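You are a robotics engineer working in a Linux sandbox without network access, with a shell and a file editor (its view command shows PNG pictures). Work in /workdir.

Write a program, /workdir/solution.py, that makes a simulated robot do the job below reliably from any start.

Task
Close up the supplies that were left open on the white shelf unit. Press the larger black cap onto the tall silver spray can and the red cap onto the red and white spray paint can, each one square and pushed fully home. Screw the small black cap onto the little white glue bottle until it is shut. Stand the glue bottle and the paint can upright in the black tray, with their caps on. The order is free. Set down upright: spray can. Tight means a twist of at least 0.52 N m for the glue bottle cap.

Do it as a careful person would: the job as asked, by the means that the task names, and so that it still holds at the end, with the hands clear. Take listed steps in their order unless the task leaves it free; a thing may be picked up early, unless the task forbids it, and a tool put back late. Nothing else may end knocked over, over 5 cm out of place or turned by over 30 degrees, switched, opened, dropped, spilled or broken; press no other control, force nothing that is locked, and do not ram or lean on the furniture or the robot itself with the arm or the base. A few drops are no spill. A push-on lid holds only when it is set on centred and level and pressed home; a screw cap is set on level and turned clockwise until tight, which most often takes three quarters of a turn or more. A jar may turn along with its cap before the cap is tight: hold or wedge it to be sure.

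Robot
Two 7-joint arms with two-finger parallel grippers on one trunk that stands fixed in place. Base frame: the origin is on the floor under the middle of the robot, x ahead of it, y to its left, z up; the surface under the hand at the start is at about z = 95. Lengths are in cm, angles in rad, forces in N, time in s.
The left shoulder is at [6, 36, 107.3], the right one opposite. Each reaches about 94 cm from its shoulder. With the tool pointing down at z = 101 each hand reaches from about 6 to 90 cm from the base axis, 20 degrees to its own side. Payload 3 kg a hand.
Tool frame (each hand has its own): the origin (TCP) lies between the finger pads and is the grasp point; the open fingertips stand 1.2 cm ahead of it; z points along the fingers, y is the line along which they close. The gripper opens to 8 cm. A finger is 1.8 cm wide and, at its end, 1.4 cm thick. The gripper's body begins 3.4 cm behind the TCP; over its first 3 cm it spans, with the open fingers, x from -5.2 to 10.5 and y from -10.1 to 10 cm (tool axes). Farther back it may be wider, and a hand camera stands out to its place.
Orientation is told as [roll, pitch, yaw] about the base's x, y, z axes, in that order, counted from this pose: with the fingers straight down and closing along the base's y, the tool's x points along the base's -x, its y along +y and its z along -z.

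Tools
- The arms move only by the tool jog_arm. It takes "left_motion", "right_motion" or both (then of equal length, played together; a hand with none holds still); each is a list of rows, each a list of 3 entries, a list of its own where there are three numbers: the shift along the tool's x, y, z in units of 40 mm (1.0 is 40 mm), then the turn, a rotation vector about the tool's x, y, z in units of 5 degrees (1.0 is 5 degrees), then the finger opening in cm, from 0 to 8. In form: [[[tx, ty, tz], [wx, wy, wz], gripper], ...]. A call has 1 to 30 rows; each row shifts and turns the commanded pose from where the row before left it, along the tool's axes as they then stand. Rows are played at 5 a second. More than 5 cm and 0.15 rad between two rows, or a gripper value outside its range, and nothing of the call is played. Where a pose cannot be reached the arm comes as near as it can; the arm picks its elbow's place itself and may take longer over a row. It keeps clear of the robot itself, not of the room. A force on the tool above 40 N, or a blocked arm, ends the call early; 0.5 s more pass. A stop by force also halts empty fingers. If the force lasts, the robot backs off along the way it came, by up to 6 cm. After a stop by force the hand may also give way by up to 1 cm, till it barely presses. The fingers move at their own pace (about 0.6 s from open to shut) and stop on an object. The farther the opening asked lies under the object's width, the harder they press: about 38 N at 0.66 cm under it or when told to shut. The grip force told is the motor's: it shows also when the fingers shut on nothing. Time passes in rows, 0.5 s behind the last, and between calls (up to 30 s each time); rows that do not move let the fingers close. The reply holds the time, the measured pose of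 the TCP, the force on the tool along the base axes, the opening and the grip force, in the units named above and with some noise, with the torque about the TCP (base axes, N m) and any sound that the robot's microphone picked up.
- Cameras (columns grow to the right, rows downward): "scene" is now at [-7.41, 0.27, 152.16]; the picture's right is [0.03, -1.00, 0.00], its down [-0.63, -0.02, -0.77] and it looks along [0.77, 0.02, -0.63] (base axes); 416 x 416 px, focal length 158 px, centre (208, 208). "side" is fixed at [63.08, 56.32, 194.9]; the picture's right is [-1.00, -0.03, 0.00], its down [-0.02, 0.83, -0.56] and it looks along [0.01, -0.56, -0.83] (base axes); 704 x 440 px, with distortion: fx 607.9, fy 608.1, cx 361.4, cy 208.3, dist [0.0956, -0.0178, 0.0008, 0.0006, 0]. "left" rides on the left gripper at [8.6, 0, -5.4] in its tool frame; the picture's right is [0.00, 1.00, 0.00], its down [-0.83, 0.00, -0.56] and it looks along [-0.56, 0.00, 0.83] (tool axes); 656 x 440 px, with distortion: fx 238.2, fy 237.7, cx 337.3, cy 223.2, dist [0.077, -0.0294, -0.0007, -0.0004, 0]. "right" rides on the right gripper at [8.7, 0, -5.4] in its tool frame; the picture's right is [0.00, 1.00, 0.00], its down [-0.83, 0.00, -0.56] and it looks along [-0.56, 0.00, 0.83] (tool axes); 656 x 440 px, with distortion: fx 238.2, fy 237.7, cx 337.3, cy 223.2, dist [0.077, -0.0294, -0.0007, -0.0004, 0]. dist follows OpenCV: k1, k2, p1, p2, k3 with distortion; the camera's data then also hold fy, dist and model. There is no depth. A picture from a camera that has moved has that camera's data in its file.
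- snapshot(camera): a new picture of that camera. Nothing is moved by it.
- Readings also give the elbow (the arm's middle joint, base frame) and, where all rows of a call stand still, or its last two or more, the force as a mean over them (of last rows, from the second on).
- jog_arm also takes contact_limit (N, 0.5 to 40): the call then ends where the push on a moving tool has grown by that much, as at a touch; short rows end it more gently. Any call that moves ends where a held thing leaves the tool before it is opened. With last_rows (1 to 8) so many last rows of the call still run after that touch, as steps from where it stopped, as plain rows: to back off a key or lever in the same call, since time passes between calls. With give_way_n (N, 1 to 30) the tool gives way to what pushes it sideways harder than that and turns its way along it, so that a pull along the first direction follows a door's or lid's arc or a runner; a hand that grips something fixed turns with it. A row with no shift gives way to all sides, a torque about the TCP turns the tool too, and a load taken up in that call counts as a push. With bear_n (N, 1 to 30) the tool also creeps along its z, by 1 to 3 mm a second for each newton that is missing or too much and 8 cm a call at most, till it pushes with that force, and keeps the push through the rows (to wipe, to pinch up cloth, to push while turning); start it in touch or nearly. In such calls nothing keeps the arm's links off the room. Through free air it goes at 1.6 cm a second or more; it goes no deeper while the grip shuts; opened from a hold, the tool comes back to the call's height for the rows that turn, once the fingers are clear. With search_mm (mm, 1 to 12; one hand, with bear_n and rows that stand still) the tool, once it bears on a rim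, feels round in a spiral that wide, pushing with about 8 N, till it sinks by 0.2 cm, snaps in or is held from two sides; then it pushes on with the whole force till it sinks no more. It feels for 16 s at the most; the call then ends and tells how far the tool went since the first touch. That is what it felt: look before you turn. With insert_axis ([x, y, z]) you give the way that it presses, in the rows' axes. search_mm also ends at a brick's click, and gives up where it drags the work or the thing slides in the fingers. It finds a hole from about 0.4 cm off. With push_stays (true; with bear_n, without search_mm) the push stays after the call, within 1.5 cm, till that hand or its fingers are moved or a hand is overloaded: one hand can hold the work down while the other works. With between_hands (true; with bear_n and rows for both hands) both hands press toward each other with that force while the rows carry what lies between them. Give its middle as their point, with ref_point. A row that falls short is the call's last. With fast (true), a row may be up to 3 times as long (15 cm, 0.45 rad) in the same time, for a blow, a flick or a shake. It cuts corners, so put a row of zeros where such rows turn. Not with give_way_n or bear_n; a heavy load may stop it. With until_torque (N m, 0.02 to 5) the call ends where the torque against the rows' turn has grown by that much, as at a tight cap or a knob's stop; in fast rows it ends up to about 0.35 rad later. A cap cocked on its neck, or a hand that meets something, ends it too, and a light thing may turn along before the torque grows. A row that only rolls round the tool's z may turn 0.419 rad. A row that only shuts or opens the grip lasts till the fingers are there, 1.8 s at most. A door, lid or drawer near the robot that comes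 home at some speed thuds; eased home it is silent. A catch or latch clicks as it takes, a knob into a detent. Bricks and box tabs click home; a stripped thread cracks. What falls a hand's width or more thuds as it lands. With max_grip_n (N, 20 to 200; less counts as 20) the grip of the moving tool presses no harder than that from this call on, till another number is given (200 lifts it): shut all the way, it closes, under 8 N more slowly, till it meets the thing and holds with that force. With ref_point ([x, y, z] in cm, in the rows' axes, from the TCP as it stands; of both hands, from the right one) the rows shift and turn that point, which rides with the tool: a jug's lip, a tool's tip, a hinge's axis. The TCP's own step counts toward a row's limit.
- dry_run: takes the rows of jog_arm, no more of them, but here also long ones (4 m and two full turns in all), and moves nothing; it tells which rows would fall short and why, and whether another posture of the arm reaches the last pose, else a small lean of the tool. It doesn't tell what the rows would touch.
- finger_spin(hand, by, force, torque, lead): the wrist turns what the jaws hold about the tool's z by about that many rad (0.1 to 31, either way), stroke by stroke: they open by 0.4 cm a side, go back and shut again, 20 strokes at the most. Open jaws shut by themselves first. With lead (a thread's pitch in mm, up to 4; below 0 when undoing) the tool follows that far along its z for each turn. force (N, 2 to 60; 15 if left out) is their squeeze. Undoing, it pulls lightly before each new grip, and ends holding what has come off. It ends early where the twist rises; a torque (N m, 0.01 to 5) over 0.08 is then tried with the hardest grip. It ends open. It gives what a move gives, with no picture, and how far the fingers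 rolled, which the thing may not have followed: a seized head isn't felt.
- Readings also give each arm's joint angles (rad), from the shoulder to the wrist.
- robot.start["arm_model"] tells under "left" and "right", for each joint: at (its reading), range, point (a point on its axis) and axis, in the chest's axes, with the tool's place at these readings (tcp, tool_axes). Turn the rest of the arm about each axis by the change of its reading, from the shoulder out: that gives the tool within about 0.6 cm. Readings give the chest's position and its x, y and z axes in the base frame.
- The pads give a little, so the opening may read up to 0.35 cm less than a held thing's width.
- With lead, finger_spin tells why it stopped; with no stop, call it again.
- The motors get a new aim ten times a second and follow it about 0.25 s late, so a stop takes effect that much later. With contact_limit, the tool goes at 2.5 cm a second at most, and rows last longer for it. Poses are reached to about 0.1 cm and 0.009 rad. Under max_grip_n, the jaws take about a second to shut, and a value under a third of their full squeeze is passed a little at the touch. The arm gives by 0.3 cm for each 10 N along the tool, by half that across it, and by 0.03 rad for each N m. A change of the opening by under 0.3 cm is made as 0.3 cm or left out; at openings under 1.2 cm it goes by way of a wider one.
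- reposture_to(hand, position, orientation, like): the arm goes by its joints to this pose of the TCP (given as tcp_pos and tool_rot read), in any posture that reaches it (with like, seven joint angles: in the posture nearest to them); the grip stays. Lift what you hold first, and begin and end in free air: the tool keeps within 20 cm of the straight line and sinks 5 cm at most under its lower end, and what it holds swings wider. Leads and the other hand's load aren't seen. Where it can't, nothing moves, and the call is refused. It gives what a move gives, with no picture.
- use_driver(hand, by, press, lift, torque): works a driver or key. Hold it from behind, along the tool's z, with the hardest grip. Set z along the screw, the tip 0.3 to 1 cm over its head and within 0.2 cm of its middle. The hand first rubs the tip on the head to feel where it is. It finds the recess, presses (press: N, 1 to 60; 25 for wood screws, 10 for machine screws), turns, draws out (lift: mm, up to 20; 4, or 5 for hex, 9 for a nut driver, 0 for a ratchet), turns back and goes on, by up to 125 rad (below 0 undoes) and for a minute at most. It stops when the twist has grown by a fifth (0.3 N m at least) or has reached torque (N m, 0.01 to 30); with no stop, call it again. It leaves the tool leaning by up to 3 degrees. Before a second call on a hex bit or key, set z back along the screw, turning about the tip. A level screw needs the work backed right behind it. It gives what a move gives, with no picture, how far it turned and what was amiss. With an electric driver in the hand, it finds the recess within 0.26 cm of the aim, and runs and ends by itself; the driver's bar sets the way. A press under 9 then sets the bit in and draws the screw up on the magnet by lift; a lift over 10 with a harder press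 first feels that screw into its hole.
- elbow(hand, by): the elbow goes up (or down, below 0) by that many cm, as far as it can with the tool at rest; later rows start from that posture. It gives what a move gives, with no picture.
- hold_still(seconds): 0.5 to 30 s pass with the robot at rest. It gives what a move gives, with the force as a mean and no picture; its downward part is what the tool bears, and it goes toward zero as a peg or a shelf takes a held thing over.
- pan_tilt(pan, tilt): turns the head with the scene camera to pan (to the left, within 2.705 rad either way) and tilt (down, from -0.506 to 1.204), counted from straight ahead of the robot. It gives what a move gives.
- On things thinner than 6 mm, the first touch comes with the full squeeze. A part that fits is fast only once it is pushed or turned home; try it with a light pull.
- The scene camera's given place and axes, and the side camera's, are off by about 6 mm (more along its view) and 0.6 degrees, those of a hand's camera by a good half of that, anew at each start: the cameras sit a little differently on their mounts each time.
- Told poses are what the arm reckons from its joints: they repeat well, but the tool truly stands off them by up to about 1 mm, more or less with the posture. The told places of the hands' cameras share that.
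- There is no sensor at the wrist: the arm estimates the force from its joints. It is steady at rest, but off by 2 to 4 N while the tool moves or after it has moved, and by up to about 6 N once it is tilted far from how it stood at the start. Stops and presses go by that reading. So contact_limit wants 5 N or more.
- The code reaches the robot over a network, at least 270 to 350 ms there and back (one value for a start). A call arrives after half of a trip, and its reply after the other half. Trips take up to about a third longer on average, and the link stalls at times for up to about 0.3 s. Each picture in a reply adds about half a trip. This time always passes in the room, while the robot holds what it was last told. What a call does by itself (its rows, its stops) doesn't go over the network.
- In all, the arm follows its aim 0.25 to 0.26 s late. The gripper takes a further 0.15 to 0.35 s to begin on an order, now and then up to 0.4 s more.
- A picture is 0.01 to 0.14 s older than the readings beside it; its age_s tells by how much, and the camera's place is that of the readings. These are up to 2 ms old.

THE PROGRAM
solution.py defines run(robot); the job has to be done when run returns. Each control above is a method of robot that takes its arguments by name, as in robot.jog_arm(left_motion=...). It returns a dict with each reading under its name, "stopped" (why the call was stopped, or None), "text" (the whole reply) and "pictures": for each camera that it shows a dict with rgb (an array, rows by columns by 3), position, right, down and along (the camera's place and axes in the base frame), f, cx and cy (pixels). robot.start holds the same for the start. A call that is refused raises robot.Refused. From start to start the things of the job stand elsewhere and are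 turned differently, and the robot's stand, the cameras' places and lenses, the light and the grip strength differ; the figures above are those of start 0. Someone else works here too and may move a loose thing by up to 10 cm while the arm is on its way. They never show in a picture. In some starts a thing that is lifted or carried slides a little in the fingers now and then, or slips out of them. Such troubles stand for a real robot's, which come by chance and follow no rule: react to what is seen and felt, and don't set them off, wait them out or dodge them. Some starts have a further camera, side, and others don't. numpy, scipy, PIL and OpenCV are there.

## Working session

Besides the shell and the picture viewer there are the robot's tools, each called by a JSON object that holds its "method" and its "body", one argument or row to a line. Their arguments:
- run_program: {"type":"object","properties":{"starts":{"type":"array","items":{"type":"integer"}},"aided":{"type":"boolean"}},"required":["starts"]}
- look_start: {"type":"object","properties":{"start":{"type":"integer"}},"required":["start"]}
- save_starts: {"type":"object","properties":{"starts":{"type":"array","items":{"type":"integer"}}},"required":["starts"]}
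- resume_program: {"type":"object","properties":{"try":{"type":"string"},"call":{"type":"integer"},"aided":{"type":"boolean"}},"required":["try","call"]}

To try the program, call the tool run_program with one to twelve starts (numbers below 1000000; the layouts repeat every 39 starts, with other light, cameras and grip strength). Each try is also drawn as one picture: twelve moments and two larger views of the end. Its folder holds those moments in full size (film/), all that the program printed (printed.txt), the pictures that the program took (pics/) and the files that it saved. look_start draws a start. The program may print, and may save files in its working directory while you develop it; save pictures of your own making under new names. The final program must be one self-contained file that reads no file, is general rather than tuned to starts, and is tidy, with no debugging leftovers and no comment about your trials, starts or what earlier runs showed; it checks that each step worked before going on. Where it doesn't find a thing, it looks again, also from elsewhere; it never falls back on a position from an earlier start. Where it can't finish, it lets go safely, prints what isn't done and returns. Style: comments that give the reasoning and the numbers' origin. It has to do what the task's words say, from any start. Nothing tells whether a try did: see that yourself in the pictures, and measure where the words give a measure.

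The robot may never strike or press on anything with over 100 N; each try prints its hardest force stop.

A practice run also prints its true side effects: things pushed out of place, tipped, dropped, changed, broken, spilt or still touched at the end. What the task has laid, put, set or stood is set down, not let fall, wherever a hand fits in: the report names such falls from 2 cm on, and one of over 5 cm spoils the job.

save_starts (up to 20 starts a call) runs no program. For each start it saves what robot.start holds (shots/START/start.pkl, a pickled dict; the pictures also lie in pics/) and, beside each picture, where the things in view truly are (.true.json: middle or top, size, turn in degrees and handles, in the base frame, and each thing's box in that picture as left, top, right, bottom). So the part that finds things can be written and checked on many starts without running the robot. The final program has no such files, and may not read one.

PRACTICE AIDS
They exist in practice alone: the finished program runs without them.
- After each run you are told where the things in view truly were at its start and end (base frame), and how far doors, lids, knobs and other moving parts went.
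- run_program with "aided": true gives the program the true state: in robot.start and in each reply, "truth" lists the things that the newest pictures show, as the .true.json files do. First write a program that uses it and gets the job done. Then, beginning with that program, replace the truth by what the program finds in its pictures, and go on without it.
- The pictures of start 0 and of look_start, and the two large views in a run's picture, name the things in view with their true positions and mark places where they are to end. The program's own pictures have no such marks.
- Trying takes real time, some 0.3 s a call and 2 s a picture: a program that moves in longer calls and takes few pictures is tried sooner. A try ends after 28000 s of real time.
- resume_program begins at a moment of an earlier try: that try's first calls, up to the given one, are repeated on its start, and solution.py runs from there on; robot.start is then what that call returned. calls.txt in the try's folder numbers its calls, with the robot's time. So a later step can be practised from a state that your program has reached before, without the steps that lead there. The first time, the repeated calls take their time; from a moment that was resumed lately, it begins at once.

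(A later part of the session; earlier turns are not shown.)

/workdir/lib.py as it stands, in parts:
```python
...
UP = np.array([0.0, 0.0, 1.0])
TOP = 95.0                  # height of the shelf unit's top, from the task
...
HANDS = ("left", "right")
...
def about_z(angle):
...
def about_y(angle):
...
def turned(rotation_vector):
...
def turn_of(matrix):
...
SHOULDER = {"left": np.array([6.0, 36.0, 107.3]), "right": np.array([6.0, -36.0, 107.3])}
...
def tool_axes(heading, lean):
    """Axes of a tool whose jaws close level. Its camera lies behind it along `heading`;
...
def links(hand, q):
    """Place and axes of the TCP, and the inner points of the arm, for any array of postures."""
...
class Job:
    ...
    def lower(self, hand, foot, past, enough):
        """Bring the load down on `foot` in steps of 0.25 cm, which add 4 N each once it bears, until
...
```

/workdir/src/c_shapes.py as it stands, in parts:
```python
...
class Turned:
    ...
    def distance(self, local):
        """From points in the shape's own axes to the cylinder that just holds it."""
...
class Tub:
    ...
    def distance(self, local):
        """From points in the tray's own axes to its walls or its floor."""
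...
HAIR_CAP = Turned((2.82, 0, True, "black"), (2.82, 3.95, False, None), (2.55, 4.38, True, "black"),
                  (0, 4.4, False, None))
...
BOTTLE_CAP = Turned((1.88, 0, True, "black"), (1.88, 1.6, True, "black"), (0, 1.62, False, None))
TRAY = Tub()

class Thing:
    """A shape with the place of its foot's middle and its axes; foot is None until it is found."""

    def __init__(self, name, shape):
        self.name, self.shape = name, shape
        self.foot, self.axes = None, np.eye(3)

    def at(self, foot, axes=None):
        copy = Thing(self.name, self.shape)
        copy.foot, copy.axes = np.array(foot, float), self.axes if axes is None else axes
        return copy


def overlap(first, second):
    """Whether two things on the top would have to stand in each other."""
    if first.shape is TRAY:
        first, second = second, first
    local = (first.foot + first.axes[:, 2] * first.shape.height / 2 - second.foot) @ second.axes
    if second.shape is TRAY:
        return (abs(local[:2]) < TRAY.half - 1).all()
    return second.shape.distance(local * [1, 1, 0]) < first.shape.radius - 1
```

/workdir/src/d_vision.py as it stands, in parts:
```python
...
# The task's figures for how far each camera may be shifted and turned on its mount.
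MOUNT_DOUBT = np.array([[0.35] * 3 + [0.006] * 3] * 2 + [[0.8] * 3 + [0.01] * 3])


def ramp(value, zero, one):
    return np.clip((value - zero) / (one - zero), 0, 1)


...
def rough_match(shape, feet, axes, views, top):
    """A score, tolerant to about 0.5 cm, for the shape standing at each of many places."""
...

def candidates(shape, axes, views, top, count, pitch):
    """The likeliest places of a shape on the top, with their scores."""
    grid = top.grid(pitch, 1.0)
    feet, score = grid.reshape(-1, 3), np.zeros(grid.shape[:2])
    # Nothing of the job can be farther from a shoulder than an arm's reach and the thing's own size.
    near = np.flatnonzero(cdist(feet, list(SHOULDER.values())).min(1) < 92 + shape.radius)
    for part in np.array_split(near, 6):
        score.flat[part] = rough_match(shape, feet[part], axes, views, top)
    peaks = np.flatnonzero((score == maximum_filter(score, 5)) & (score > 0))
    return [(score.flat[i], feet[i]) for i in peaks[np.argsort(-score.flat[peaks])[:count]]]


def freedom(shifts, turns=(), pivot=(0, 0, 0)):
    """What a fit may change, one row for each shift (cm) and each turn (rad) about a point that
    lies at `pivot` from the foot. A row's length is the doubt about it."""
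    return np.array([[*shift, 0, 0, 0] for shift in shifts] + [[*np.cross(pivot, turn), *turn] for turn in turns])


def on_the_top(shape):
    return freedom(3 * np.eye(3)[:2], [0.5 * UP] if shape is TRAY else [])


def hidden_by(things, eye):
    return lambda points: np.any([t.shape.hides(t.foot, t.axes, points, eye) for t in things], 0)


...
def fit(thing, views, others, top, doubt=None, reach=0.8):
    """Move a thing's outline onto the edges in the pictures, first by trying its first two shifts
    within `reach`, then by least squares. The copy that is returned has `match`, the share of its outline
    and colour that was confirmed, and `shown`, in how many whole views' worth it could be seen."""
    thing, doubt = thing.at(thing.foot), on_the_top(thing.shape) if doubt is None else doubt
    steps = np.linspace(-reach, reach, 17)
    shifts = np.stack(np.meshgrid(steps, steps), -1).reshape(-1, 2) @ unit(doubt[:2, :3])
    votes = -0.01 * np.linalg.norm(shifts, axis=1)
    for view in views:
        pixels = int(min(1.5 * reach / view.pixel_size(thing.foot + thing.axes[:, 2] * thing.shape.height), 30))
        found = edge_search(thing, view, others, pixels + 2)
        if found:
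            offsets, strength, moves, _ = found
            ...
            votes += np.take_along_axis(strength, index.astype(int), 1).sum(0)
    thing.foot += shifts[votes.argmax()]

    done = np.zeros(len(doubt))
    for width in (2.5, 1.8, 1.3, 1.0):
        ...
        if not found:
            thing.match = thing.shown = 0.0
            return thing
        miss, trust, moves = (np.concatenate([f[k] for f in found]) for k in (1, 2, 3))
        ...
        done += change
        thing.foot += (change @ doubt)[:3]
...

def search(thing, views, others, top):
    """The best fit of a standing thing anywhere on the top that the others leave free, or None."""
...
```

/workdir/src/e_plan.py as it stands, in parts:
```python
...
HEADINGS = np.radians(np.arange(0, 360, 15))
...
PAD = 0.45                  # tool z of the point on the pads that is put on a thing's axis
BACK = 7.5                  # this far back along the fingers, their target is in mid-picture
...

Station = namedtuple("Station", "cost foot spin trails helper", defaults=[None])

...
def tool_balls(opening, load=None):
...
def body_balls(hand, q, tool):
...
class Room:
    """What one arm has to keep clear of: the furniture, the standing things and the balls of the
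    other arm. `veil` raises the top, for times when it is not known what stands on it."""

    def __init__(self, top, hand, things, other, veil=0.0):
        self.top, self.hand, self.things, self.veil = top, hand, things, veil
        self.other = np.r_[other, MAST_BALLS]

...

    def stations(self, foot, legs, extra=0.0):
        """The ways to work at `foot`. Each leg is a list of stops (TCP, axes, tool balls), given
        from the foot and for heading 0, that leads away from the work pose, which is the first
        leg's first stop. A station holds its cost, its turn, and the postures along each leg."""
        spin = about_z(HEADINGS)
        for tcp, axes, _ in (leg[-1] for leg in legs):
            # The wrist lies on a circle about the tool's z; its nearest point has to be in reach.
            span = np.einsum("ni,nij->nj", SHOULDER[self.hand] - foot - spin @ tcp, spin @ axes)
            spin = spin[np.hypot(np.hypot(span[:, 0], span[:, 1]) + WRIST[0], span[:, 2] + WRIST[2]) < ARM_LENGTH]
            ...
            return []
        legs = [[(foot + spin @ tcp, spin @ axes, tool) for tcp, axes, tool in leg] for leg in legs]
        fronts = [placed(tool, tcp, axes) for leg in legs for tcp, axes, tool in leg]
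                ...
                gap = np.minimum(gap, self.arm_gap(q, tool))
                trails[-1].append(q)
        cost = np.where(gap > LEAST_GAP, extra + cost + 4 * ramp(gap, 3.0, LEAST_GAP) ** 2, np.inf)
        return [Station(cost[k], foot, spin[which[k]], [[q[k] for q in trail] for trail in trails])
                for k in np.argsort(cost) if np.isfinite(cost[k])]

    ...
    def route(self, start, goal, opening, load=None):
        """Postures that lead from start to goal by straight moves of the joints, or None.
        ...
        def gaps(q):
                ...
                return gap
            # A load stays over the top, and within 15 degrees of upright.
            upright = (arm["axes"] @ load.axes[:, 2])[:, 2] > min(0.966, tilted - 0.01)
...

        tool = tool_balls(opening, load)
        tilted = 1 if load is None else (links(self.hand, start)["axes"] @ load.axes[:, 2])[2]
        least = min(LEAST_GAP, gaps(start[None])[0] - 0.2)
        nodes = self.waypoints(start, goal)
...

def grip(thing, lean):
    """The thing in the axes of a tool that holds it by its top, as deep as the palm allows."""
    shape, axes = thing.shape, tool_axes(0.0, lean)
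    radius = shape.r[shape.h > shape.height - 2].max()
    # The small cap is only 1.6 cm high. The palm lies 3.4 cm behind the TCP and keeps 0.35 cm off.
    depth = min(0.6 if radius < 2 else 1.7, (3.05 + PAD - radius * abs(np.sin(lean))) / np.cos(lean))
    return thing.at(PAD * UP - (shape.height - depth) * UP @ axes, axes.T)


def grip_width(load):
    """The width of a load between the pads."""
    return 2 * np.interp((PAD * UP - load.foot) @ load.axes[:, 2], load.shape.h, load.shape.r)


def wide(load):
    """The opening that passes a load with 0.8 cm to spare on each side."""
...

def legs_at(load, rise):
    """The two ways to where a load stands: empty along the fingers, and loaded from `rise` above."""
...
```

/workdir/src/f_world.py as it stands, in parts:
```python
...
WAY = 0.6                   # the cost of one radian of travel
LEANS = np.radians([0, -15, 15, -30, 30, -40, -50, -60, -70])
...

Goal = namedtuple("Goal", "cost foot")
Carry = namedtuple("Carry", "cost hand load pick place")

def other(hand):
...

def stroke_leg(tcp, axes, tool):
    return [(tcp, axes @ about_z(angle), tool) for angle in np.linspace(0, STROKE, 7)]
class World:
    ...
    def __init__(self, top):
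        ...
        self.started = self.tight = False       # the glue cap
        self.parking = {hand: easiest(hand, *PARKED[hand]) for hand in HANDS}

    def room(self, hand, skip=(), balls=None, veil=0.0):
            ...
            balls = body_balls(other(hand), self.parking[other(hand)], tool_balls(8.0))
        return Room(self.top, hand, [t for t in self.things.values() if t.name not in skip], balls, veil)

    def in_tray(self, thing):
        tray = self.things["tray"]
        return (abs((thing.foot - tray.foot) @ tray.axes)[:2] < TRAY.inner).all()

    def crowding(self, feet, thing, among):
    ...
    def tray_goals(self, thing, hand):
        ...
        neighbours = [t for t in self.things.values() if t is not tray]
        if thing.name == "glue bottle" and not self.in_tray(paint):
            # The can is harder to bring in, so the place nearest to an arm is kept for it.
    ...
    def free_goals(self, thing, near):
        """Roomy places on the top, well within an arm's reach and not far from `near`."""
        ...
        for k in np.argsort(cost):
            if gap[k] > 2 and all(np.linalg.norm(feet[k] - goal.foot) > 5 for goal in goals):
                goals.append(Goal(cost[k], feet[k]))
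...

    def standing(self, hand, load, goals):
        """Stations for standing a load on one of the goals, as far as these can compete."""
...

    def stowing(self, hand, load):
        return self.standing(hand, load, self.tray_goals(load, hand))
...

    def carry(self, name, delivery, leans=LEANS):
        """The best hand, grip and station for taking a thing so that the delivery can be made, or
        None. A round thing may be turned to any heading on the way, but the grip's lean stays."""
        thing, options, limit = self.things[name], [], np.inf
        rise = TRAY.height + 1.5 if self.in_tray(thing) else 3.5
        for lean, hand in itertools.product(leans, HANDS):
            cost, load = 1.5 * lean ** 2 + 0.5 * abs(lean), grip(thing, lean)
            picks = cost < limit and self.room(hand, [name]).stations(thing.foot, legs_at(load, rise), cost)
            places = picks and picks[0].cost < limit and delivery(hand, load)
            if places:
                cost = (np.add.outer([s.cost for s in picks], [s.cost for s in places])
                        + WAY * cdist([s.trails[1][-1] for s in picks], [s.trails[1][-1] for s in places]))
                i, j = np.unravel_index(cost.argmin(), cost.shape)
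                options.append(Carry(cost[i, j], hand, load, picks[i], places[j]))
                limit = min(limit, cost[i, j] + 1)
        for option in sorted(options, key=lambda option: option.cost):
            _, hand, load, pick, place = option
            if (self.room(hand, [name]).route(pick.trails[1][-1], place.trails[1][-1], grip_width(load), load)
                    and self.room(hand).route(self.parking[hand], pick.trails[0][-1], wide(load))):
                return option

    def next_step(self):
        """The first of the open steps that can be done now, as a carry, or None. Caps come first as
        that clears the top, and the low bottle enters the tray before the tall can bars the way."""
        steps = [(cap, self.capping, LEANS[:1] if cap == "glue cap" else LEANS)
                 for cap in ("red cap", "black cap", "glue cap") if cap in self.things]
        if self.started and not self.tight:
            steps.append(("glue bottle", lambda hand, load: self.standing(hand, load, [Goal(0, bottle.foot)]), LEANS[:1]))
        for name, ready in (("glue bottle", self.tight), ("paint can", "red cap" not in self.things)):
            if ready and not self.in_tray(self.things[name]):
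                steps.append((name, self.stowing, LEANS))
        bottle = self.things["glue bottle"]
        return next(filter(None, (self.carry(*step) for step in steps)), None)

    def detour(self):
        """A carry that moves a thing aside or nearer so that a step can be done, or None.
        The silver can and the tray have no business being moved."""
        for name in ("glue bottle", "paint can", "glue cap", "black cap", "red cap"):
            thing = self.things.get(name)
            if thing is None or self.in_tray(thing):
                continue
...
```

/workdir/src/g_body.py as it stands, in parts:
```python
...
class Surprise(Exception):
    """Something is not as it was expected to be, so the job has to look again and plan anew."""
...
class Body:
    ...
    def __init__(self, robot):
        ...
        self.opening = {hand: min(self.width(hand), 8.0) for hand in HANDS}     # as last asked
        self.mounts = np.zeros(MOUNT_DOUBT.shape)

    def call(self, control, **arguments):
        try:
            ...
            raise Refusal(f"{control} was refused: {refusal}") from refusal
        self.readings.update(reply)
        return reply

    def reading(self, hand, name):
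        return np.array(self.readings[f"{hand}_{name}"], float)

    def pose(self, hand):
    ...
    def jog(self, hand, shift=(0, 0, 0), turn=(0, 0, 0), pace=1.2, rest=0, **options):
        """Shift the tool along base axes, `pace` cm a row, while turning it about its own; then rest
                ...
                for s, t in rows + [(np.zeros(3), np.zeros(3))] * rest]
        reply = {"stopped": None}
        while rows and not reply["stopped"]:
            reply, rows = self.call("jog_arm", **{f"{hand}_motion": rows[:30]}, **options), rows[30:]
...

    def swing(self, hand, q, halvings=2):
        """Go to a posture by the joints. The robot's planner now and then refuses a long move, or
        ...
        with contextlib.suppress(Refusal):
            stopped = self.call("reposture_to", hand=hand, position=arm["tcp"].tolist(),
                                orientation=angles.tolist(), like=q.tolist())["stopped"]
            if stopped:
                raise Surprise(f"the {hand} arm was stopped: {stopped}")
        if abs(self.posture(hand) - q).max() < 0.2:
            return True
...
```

```bash
cd /workdir && cp -r src src_ctx4_backup && python3 - <<'E'
def sub(p,a,b,end=None):
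    s=open(p).read()
    if end is not None:
        i=s.index(a); j=s.index(end,i) if end else len(s); s=s[:i]+b+s[j:]
    else:
        assert a in s,(p,a); s=s.replace(a,b)
    open(p,'w').write(s)
# ---- shapes
sub('src/c_shapes.py','class Thing:','''def standoff(shape, axes):
    """From the point that a resting shape has under its middle to its foot."""
    axis = axes[:, 2]
    return (shape.radius * np.hypot(*axis[:2]) + shape.height / 2 * abs(axis[2])) * UP - shape.height / 2 * axis


class Thing:
    """A shape with the place of its foot's middle and its axes. A fit gives it a `match`, the share
    of its outline and colour that was confirmed, and `shown`, in how many whole views' worth it was seen."""

    def __init__(self, name, shape, foot=(0, 0, 0), axes=np.eye(3)):
        self.name, self.shape, self.foot, self.axes = name, shape, np.array(foot, float), axes
        self.match = self.shown = 0.0

    def at(self, foot, axes=None):
        return Thing(self.name, self.shape, foot, self.axes if axes is None else axes)

    def on(self, spot, axes):
        """A copy that rests on that spot."""
        return self.at(spot + standoff(self.shape, axes), axes)

    def flipped(self):
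        return self.on(self.spot, self.axes * [-1, 1, -1])

    @property
    def spot(self):
        return self.foot - standoff(self.shape, self.axes)

    @property
    def middle(self):
        return self.foot + self.axes[:, 2] * self.shape.height / 2

    @property
    def tilt(self):
        """0 if it is upright, a quarter turn if it lies, half a turn if it is upside down."""
        return np.arccos(np.round(self.axes[2, 2]))

    @property
    def lies(self):
        return abs(self.axes[2, 2]) < 0.5

    @property
    def merit(self):
        return self.match * self.shown / (self.shown + 1)


def overlap(first, second):
    """Whether two resting things would have to be in each other. A black cap counts as that all
    over the black tray, whose floor would pass for it."""
    if first.shape is TRAY:
        first, second = second, first
    local = (first.spot + 1.5 * UP - second.foot) @ second.axes
    if second.shape is TRAY:
        floor = TRAY.inner - 1 if first.shape not in (HAIR_CAP, BOTTLE_CAP) else 0
        return (abs(local[:2]) < TRAY.half - 1).all() and not (abs(local[:2]) < floor).all()
    return second.shape.distance(local) < first.shape.radius - 1


''',end='')
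# ---- vision
p='src/d_vision.py'
sub(p,'def candidates(','''def candidates(shape, axes, views, top, pitch, near):
    """The likeliest spots of a shape on the top, with their scores; all within MOVED of `near`, if given."""
    grid = top.grid(pitch, 1.0)
    spots, score = grid.reshape(-1, 3), np.zeros(grid.shape[:2])
    # Nothing of the job can be farther from a shoulder than an arm's reach and the thing's own size.
    centres, radius = (list(SHOULDER.values()), 92 + shape.radius) if near is None else ([near], MOVED)
    tried = np.flatnonzero(cdist(spots, centres).min(1) < radius)
    for part in np.array_split(tried, 1 + len(tried) // 1500):
        score.flat[part] = rough_match(shape, spots[part] + standoff(shape, axes), axes, views, top)
    peaks = np.flatnonzero((score == maximum_filter(score, 5)) & (score > 0))
    return [(score.flat[i], spots[i]) for i in peaks[np.argsort(-score.flat[peaks])[:12]]]


''',end='def freedom(')
sub(p,'def on_the_top(','''def on_the_top(thing):
    """The freedom of a resting thing: it may slide, and turn if that shows."""
    turns = [0.5 * UP] if thing.shape is TRAY or thing.lies else []
    return freedom(3 * np.eye(3)[:2], turns, thing.middle - thing.foot)


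''',end='def hidden_by(')
sub(p,'''    """Move a thing's outline onto the edges in the pictures, first by trying its first two shifts
    within `reach`, then by least squares. The copy that is returned has `match`, the share of its outline
    and colour that was confirmed, and `shown`, in how many whole views' worth it could be seen."""
    thing, doubt = thing.at(thing.foot), on_the_top(thing.shape) if doubt is None else doubt''','''    """A copy of a thing with its outline moved onto the edges in the pictures, first by trying the
    first two shifts of its freedom within `reach`, then by least squares."""
    thing, doubt = thing.at(thing.foot), on_the_top(thing) if doubt is None else doubt''')
sub(p,'''            thing.match = thing.shown = 0.0
''','')
sub(p,'def search(','''def search(thing, views, others, top, tipped=False, near=None):
    """The best fit of a thing on the top where the others leave room. It is taken to be upright
    unless it may have `tipped`, and to be anywhere unless it has to be `near` a spot."""
    headings = about_z(np.radians(np.arange(0, 360, 10)))
    attitudes = [(axes, 1.6) for axes in headings[:18]] if thing.shape is TRAY else [(np.eye(3), 0.8)]
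    if tipped:
        attitudes += [(axes @ about_y(np.pi / 2), 1.2) for axes in headings]
    guesses = [(score, thing.on(spot, axes)) for axes, pitch in attitudes
               for score, spot in candidates(thing.shape, axes, views, top, pitch, near)]
    guesses = [guess for guess in sorted(guesses, key=lambda guess: -guess[0])
               if not any(overlap(guess[1], other) for other in others)]
    upright = [guess for guess in guesses if not guess[1].lies]
    best, best_score = thing.at(thing.foot), 0
    for rough, guess in upright[:5] + [guess for guess in guesses if guess[1].lies][:8]:
        if any(other.shape is TRAY and within(guess, other) for other in others):
            guess.foot += TRAY.floor * UP
        for _ in range(3 if thing.shape is TRAY or guess.lies else 1):      # a turn is only guessed to 5 degrees
            guess = fit(guess, views, others, top)
        if rough * guess.merit > best_score:
            best, best_score = guess, rough * guess.merit
    return best


''',end='')
sub(p,'''def ramp(value''','''MOVED = 11.5                # how far someone else may have moved a thing: the task's 10 cm and a margin


def ramp(value''')
sub(p,''']  * 3])\n\n\nMOVED''' if False else '''[0.01] * 3])


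MOVED''','''[0.01] * 3])
MOVED''')
sub('src/c_shapes.py','def overlap(','''def within(thing, tray):
    return (abs((thing.spot - tray.foot) @ tray.axes)[:2] < TRAY.inner).all()


def overlap(''')
sub('src/c_shapes.py','''        floor = TRAY.inner - 1 if first.shape not in (HAIR_CAP, BOTTLE_CAP) else 0
        return (abs(local[:2]) < TRAY.half - 1).all() and not (abs(local[:2]) < floor).all()''','''        black = first.shape in (HAIR_CAP, BOTTLE_CAP)
        return (abs(local[:2]) < TRAY.half - 1).all() and (black or second.shape.distance(local + 2 * UP) < 1)''')
# ---- planner
p='src/e_plan.py'
sub(p,'''Station = namedtuple("Station", "cost foot spin trails helper", defaults=[None])''','''Station = namedtuple("Station", "cost spot trails helper", defaults=[None])''')
sub(p,'''    other arm. `veil` raises the top, for times when it is not known what stands on it."""

    def __init__(self, top, hand, things, other, veil=0.0):
        self.top, self.hand, self.things, self.veil = top, hand, things, veil
''','''    other arm. `veil` raises the top, for times when it is not known what stands on it, and
    `shunned` are postures that could not be got to."""

    def __init__(self, top, hand, things, other, veil, shunned):
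        self.top, self.hand, self.things, self.veil, self.shunned = top, hand, things, veil, shunned
''')
sub(p,'''    def stations(self, foot, legs, extra=0.0):
        """The ways to work at `foot`. Each leg is a list of stops (TCP, axes, tool balls), given
        from the foot and for heading 0, that leads away from the work pose, which is the first
        leg's first stop. A station holds its cost, its turn, and the postures along each leg."""
        spin = about_z(HEADINGS)''','''    def stations(self, spot, legs, extra=0.0, headings=HEADINGS):
        """The ways to work at a spot. Each leg is a list of stops (TCP, axes, tool balls), given
        from the spot and for heading 0, that leads away from the work pose, which is the first
        leg's first stop. A station holds its cost and the postures along each leg."""
        spin = about_z(np.asarray(headings))''')
sub(p,'SHOULDER[self.hand] - foot - spin','SHOULDER[self.hand] - spot - spin')
sub(p,'[[(foot + spin @ tcp','[[(spot + spin @ tcp')
sub(p,'''                trails[-1].append(q)
''','''                trails[-1].append(q)
            extra = extra + sum(6 * ramp(np.linalg.norm(q - bad, axis=1), 1.0, 0.3) for bad in self.shunned)
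''')
sub(p,'Station(cost[k], foot, spin[which[k]], [[','Station(cost[k], spot, [[')
sub(p,'''            # A load stays over the top, and within 15 degrees of upright.''','''            # A load stays over the top, and within 15 degrees of upright unless it is being turned.''')
sub(p,'''        tilted = 1 if load is None else (links(self.hand, start)["axes"] @ load.axes[:, 2])[2]
''','''        tilted = 1 if load is None else (links(self.hand, [start, goal])["axes"] @ load.axes[:, 2])[:, 2].min()
        # An arm that is under the veil already may stay as low as it is, but no lower.
        self.veil = np.clip(body_balls(self.hand, start, tool)[:len(tool), 2].min() - TOP - 5, 0, self.veil)
''')
sub(p,'def grip(thing','''def grip(thing, lean):
    """The thing in the axes of a tool that has that lean when the thing is upright. It is held by
    the end that is toward the palm, as deep as that allows, and from the side by its middle."""
    shape, axes, cos = thing.shape, tool_axes(0.0, lean), np.cos(lean)
    height = shape.height / 2
    if abs(cos) > 0.01:
        radius = shape.r[shape.h > shape.height - 2].max()
        # The small cap is only 1.6 cm high. The palm lies 3.4 cm behind the TCP and keeps 0.35 cm off.
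        depth = min(0.6 if radius < 2 else 1.7, (3.05 + PAD - radius * abs(np.sin(lean))) / abs(cos))
        height += np.sign(cos) * (height - depth)
    return thing.at(PAD * UP - height * UP @ axes, axes.T)


''',end='def grip_width(')
sub(p,'def legs_at(','''def legs_at(load, rise, tilt=0.0):
    """The two ways to where a load rests with that tilt: empty along the fingers, and loaded from
    `rise` above."""
    axes = about_y(tilt) @ load.axes.T
    tcp = standoff(load.shape, about_y(tilt)) - axes @ load.foot
    empty, full = tool_balls(wide(load)), tool_balls(grip_width(load), load)
    return [[(tcp - back * axes[:, 2], axes, empty) for back in np.linspace(0, BACK, 4)],
            [(tcp + height * UP, axes, full) for height in np.linspace(2.0, rise, int(rise / 3) + 1)]]


''',end='')
# ---- world
p='src/f_world.py'
sub(p,'''Goal = namedtuple("Goal", "cost foot")
Carry = namedtuple("Carry", "cost hand load pick place")''','''# A tipped thing is righted by the change of the hand's lean, so it is gripped far off its axis.
LEANS_LYING = np.radians([35, 40, 50, -40, -50, -55, -60, -70])
LEANS_UPSIDE_DOWN = np.pi + np.radians([30, 40, -40, -50, -60])

Goal = namedtuple("Goal", "cost spot tilt heading", defaults=[0.0, None])      # the heading of a lying axis
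Carry = namedtuple("Carry", "cost hand load pick place")''')
sub(p,'''        self.parking = {''','''        self.shunned = {hand: [] for hand in HANDS}
        self.parking = {''')
sub(p,'''        return Room(self.top, hand, [t for t in self.things.values() if t.name not in skip], balls, veil)

    def in_tray(self, thing):
        tray = self.things["tray"]
        return (abs((thing.foot - tray.foot) @ tray.axes)[:2] < TRAY.inner).all()
''','''        things = [thing for thing in self.things.values() if thing.name not in skip]
        return Room(self.top, hand, things, balls, veil, self.shunned[hand])

    def stowed(self, name):
        thing, tray = self.things.get(name), self.things.get("tray")
        return bool(thing and tray and within(thing, tray) and not thing.tilt)
''')
sub(p,'not self.in_tray(paint):','not self.stowed("paint can"):')
sub(p,'goal.foot) > 5','goal.spot) > 5')
sub(p,'    def standing(self','''    def resting(self, hand, load, goal):
        """Stations at which a held thing rests as the goal says."""
        room, found = self.room(hand, [load.name]), []
        # A lying thing can be reached from either end.
        for side in (1, -1)[:1 + (0 < goal.tilt < np.pi)]:
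            legs = legs_at(load, rise_from(goal.spot), side * goal.tilt)
            if legs[0][0][1][2, 2] < 0.01:
                headings = HEADINGS if goal.heading is None else [goal.heading + (side < 0) * np.pi]
                found += room.stations(goal.spot, legs, goal.cost, headings)
        return sorted(found, key=lambda station: station.cost)

    def standing(self, hand, load, goals):
        """Stations for setting a load down on one of the goals, as far as these can compete."""
        found = []
        for goal in goals:
            if all(goal.cost + 0.5 < station.cost for station in found):
                found += self.resting(hand, load, goal)
        return found

''',end='    def stowing(')
sub(p,'def stroke_leg(','''def rise_from(spot):
    """How far a thing is lifted before it travels: clear of the top, or out of the tray."""
    return TRAY.height + 1.5 if spot[2] > TOP + TRAY.floor / 2 else 3.5


def stroke_leg(''')
sub(p,'    def carry(self','''    def carry(self, name, delivery, leans=LEANS):
        """The best hand, grip and station for taking a thing so that the delivery can be made, or
        None. A round thing may be turned to any heading on the way, but the grip's lean stays."""
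        thing, options, limit = self.things[name], [], np.inf
        heading = np.arctan2(thing.axes[1, 2], thing.axes[0, 2]) if thing.lies else None
        for lean, hand in itertools.product(leans, HANDS):
            off, load = np.arcsin(abs(np.sin(lean))), grip(thing, lean)
            place = Goal(1.5 * off ** 2 + 0.5 * off, thing.spot, thing.tilt, heading)
            picks = place.cost < limit and self.resting(hand, load, place)
            places = picks and picks[0].cost < limit and delivery(hand, load)
            if places:
                cost = (np.add.outer([s.cost for s in picks], [s.cost for s in places])
                        + WAY * cdist([s.trails[1][-1] for s in picks], [s.trails[1][-1] for s in places]))
                i, j = np.unravel_index(cost.argmin(), cost.shape)
                options.append(Carry(cost[i, j], hand, load, picks[i], places[j]))
                limit = min(limit, cost[i, j] + 1)
        for option in sorted(options, key=lambda option: option.cost):
            _, hand, load, pick, place = option
            if (self.room(hand, [name]).route(pick.trails[1][-1], place.trails[1][-1], grip_width(load), load)
                    and self.room(hand).route(self.parking[hand], pick.trails[0][-1], wide(load))):
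                return option

    def moving(self, name, goals):
        """A carry that takes a thing to one of the goals, or None."""
        thing, leans = self.things[name], LEANS
        if thing.lies and not goals[0].heading:
            # The full can is too heavy to be held out by one end.
            leans = [-np.pi / 2] if name == "paint can" else LEANS_LYING
        elif thing.tilt:
            leans = [-np.pi / 2, np.pi / 2] if thing.lies else LEANS_UPSIDE_DOWN
        return self.carry(name, lambda hand, load: self.standing(hand, load, goals), leans)

    def imagine(self, thing, question):
        """The answer to a question if the thing were where this copy of it is."""
        real, self.things[thing.name] = self.things[thing.name], thing
        answer = question()
        self.things[thing.name] = real
        return answer

    def righting(self, name):
        """A carry toward standing a tipped thing up, and its goals. One carry makes a quarter turn.
        A thing that is upside down or lies badly is first laid where the next carry can be made."""
        thing = self.things[name]
        places = self.free_goals(thing, thing.spot)
        # The hand cannot lean enough to stand the low glue cap up; from 12 degrees it settles by itself.
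        upright = [goal._replace(tilt=np.radians(12) * (name == "glue cap")) for goal in places]
        carry = thing.lies and self.moving(name, upright)
        if carry:
            return carry, upright
        for place, heading in itertools.product(places[:4], np.radians(np.arange(22.5, 360, 45))):
            goals = [place._replace(tilt=np.pi / 2, heading=heading)]
            carry = self.moving(name, goals)
            if carry and self.imagine(thing.on(place.spot, about_z(heading) @ about_y(np.pi / 2)),
                                      lambda: self.moving(name, upright)):
                return carry, goals
        return None, None

    def next_step(self):
        """The first of the open steps that can be done now, as a carry, or None. Caps come first as
        that clears the top, and the low bottle enters the tray before the tall can bars the way."""
        steps = [(cap, self.capping, LEANS[:1] if cap == "glue cap" else LEANS)
                 for cap in ("red cap", "black cap", "glue cap") if cap in self.things]
        if self.started and not self.tight:
            back = [Goal(0, self.things["glue bottle"].spot)]
            steps.append(("glue bottle", lambda hand, load: self.standing(hand, load, back), LEANS[:1]))
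        for name, ready in (("glue bottle", self.tight), ("paint can", "red cap" not in self.things)):
            if ready and not self.stowed(name):
                steps.append((name, self.stowing, LEANS))
        return next(filter(None, (self.carry(*step) for step in steps)), None)

    def detour(self):
        """A carry that moves a thing aside or nearer so that a step can be done, and its goals.
        The silver can and the tray have no business being moved."""
        for name in ("glue bottle", "paint can", "glue cap", "black cap", "red cap"):
            if name in self.things and not self.stowed(name):
                thing = self.things[name]
                for goal in self.free_goals(thing, thing.spot)[:3]:
                    carry = self.imagine(thing.at(goal.spot), self.next_step) and self.moving(name, [goal])
                    if carry:
                        return carry, [goal]
        return None, None

    def plan(self):
        """The next carry, or None, and its goals if it is not a step of the job itself."""
        for name, thing in self.things.items():
            if thing.tilt:
                return self.righting(name)
        step = self.next_step()
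        return (step, None) if step else self.detour()


''',end='')
sub(p,'if thing.lies and not goals[0].heading:','if thing.lies and goals[0].heading is None:')
# ---- body
p='src/g_body.py'
sub(p,'''        self.readings.update(reply)
        return reply
''','''        self.readings.update(reply)
        self.snaps += "snap" in str(reply.get("heard"))
        if reply.get("stopped"):
            raise Surprise(reply["stopped"])
        return reply
''')
sub(p,'''        self.mounts = np.zeros(MOUNT_DOUBT.shape)
''','''        self.mounts = np.zeros(MOUNT_DOUBT.shape)
        self.snaps = 0              # how many the microphone has heard
''')
sub(p,'''        reply = {"stopped": None}
''','''        for first in range(0, len(rows), 30):
            self.call("jog_arm", **{f"{hand}_motion": rows[first:first + 30]}, **options)

    def glide(self, hand, tcp, axes, tolerance=0.4, **options):
        """Go straight to a pose through free air, and take out what is left over."""
        for _ in range(3):
            here, now = self.pose(hand)
            self.jog(hand, tcp - here, turn_of(now.T @ axes), **options)
            if np.linalg.norm(tcp - self.pose(hand)[0]) < tolerance:
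                break
        if np.linalg.norm(tcp - self.pose(hand)[0]) > 0.5:
            raise Surprise(f"the {hand} hand did not get through")

''',end='    def swing(')
sub(p,'''            stopped = self.call("reposture_to", hand=hand, position=arm["tcp"].tolist(),
                                orientation=angles.tolist(), like=q.tolist())["stopped"]
            if stopped:
                raise Surprise(f"the {hand} arm was stopped: {stopped}")
''','''            self.call("reposture_to", hand=hand, position=arm["tcp"].tolist(), orientation=angles.tolist(),
                      like=q.tolist())
''')
E
cat dev/p1.py dev/par.sh
```

```text
from data import *
import sys
L=pickle.load(open('dev/layouts.pkl','rb'))
MAP={'hair spray can':'silver can','hair spray cap':'black cap','spray can':'paint can','lid':'red cap','glue bottle':'glue bottle','glue bottle cap':'glue cap','black tray':'tray'}
def world(s):
    top=Top.__new__(Top); top.middle,top.axes=L[s]['top']; w=World(top)
    for n,(f,a) in L[s]['things'].items(): w.things[MAP[n]]=Thing(MAP[n],NAMES[n]).at(f,a)
    return w
def lean(load): return round(np.degrees(np.arctan2(-load.axes[0,2],-load.axes[2,2])))
def fmt(c): return f'{c.hand[0]}{lean(c.load)}:{c.cost:.1f}'
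def play(w):
    out=[]
    for _ in range(12):
        if w.tight and 'red cap' not in w.things and 'black cap' not in w.things and all(w.in_tray(w.things[n]) for n in ('glue bottle','paint can')): break
        c=w.next_step(); tag=''
        if not c: c=w.detour(); tag='*'
        if not c: out.append('!!STUCK '+str(list(w.things))); break
        n=c.load.name; out.append(f"{tag}{n[0]}{n.split()[1][2]} {fmt(c)}")
        if n in SEATS and not tag:
            can,seat=SEATS[n]; b=w.things[can]; b.shape=b.shape.topped(w.things.pop(n).shape,seat)
            if n=='glue cap':
                load=grip(b,0); q=c.place.trails[2][-1]; o=other(c.hand); w.started=w.tight=True
                for k,m in enumerate(by_nearness(w.meeting(c.hand,load),q,0)[:6]):
                    if w.room(c.hand,[can]).route(q,m.trails[0][0],3.7,load) and w.room(o,[can],body_balls(c.hand,m.trails[0][0],tool_balls(3.7,load))).route(w.parking[o],m.helper.trails[0][-1],5.8):
                        out.append(f'm{k} {m.cost:.1f}z{m.foot[2]:.0f}'); break
                else: out.append('!!meet'); continue
                st=by_nearness(w.stowing(c.hand,load) or w.standing(c.hand,load,w.free_goals(b,m.foot)),m.trails[0][-1],1)
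                w.things[can]=b.at(st[0].foot)
        else: w.things[n]=w.things[n].at(c.place.foot)
    return out
if __name__=='__main__':
  for s in eval(sys.argv[1]):
    t0=time.time(); print(s,'|'.join(play(world(s))),f'{time.time()-t0:.0f}s',flush=True)
#!/bin/bash
export OMP_NUM_THREADS=1 OPENBLAS_NUM_THREADS=1; cd /workdir
python3 $1 "list($2)[0::2]" "${@:3}" > /tmp/a.txt 2>&1 &
python3 $1 "list($2)[1::2]" "${@:3}" > /tmp/b.txt 2>&1; wait; cat /tmp/a.txt /tmp/b.txt
```

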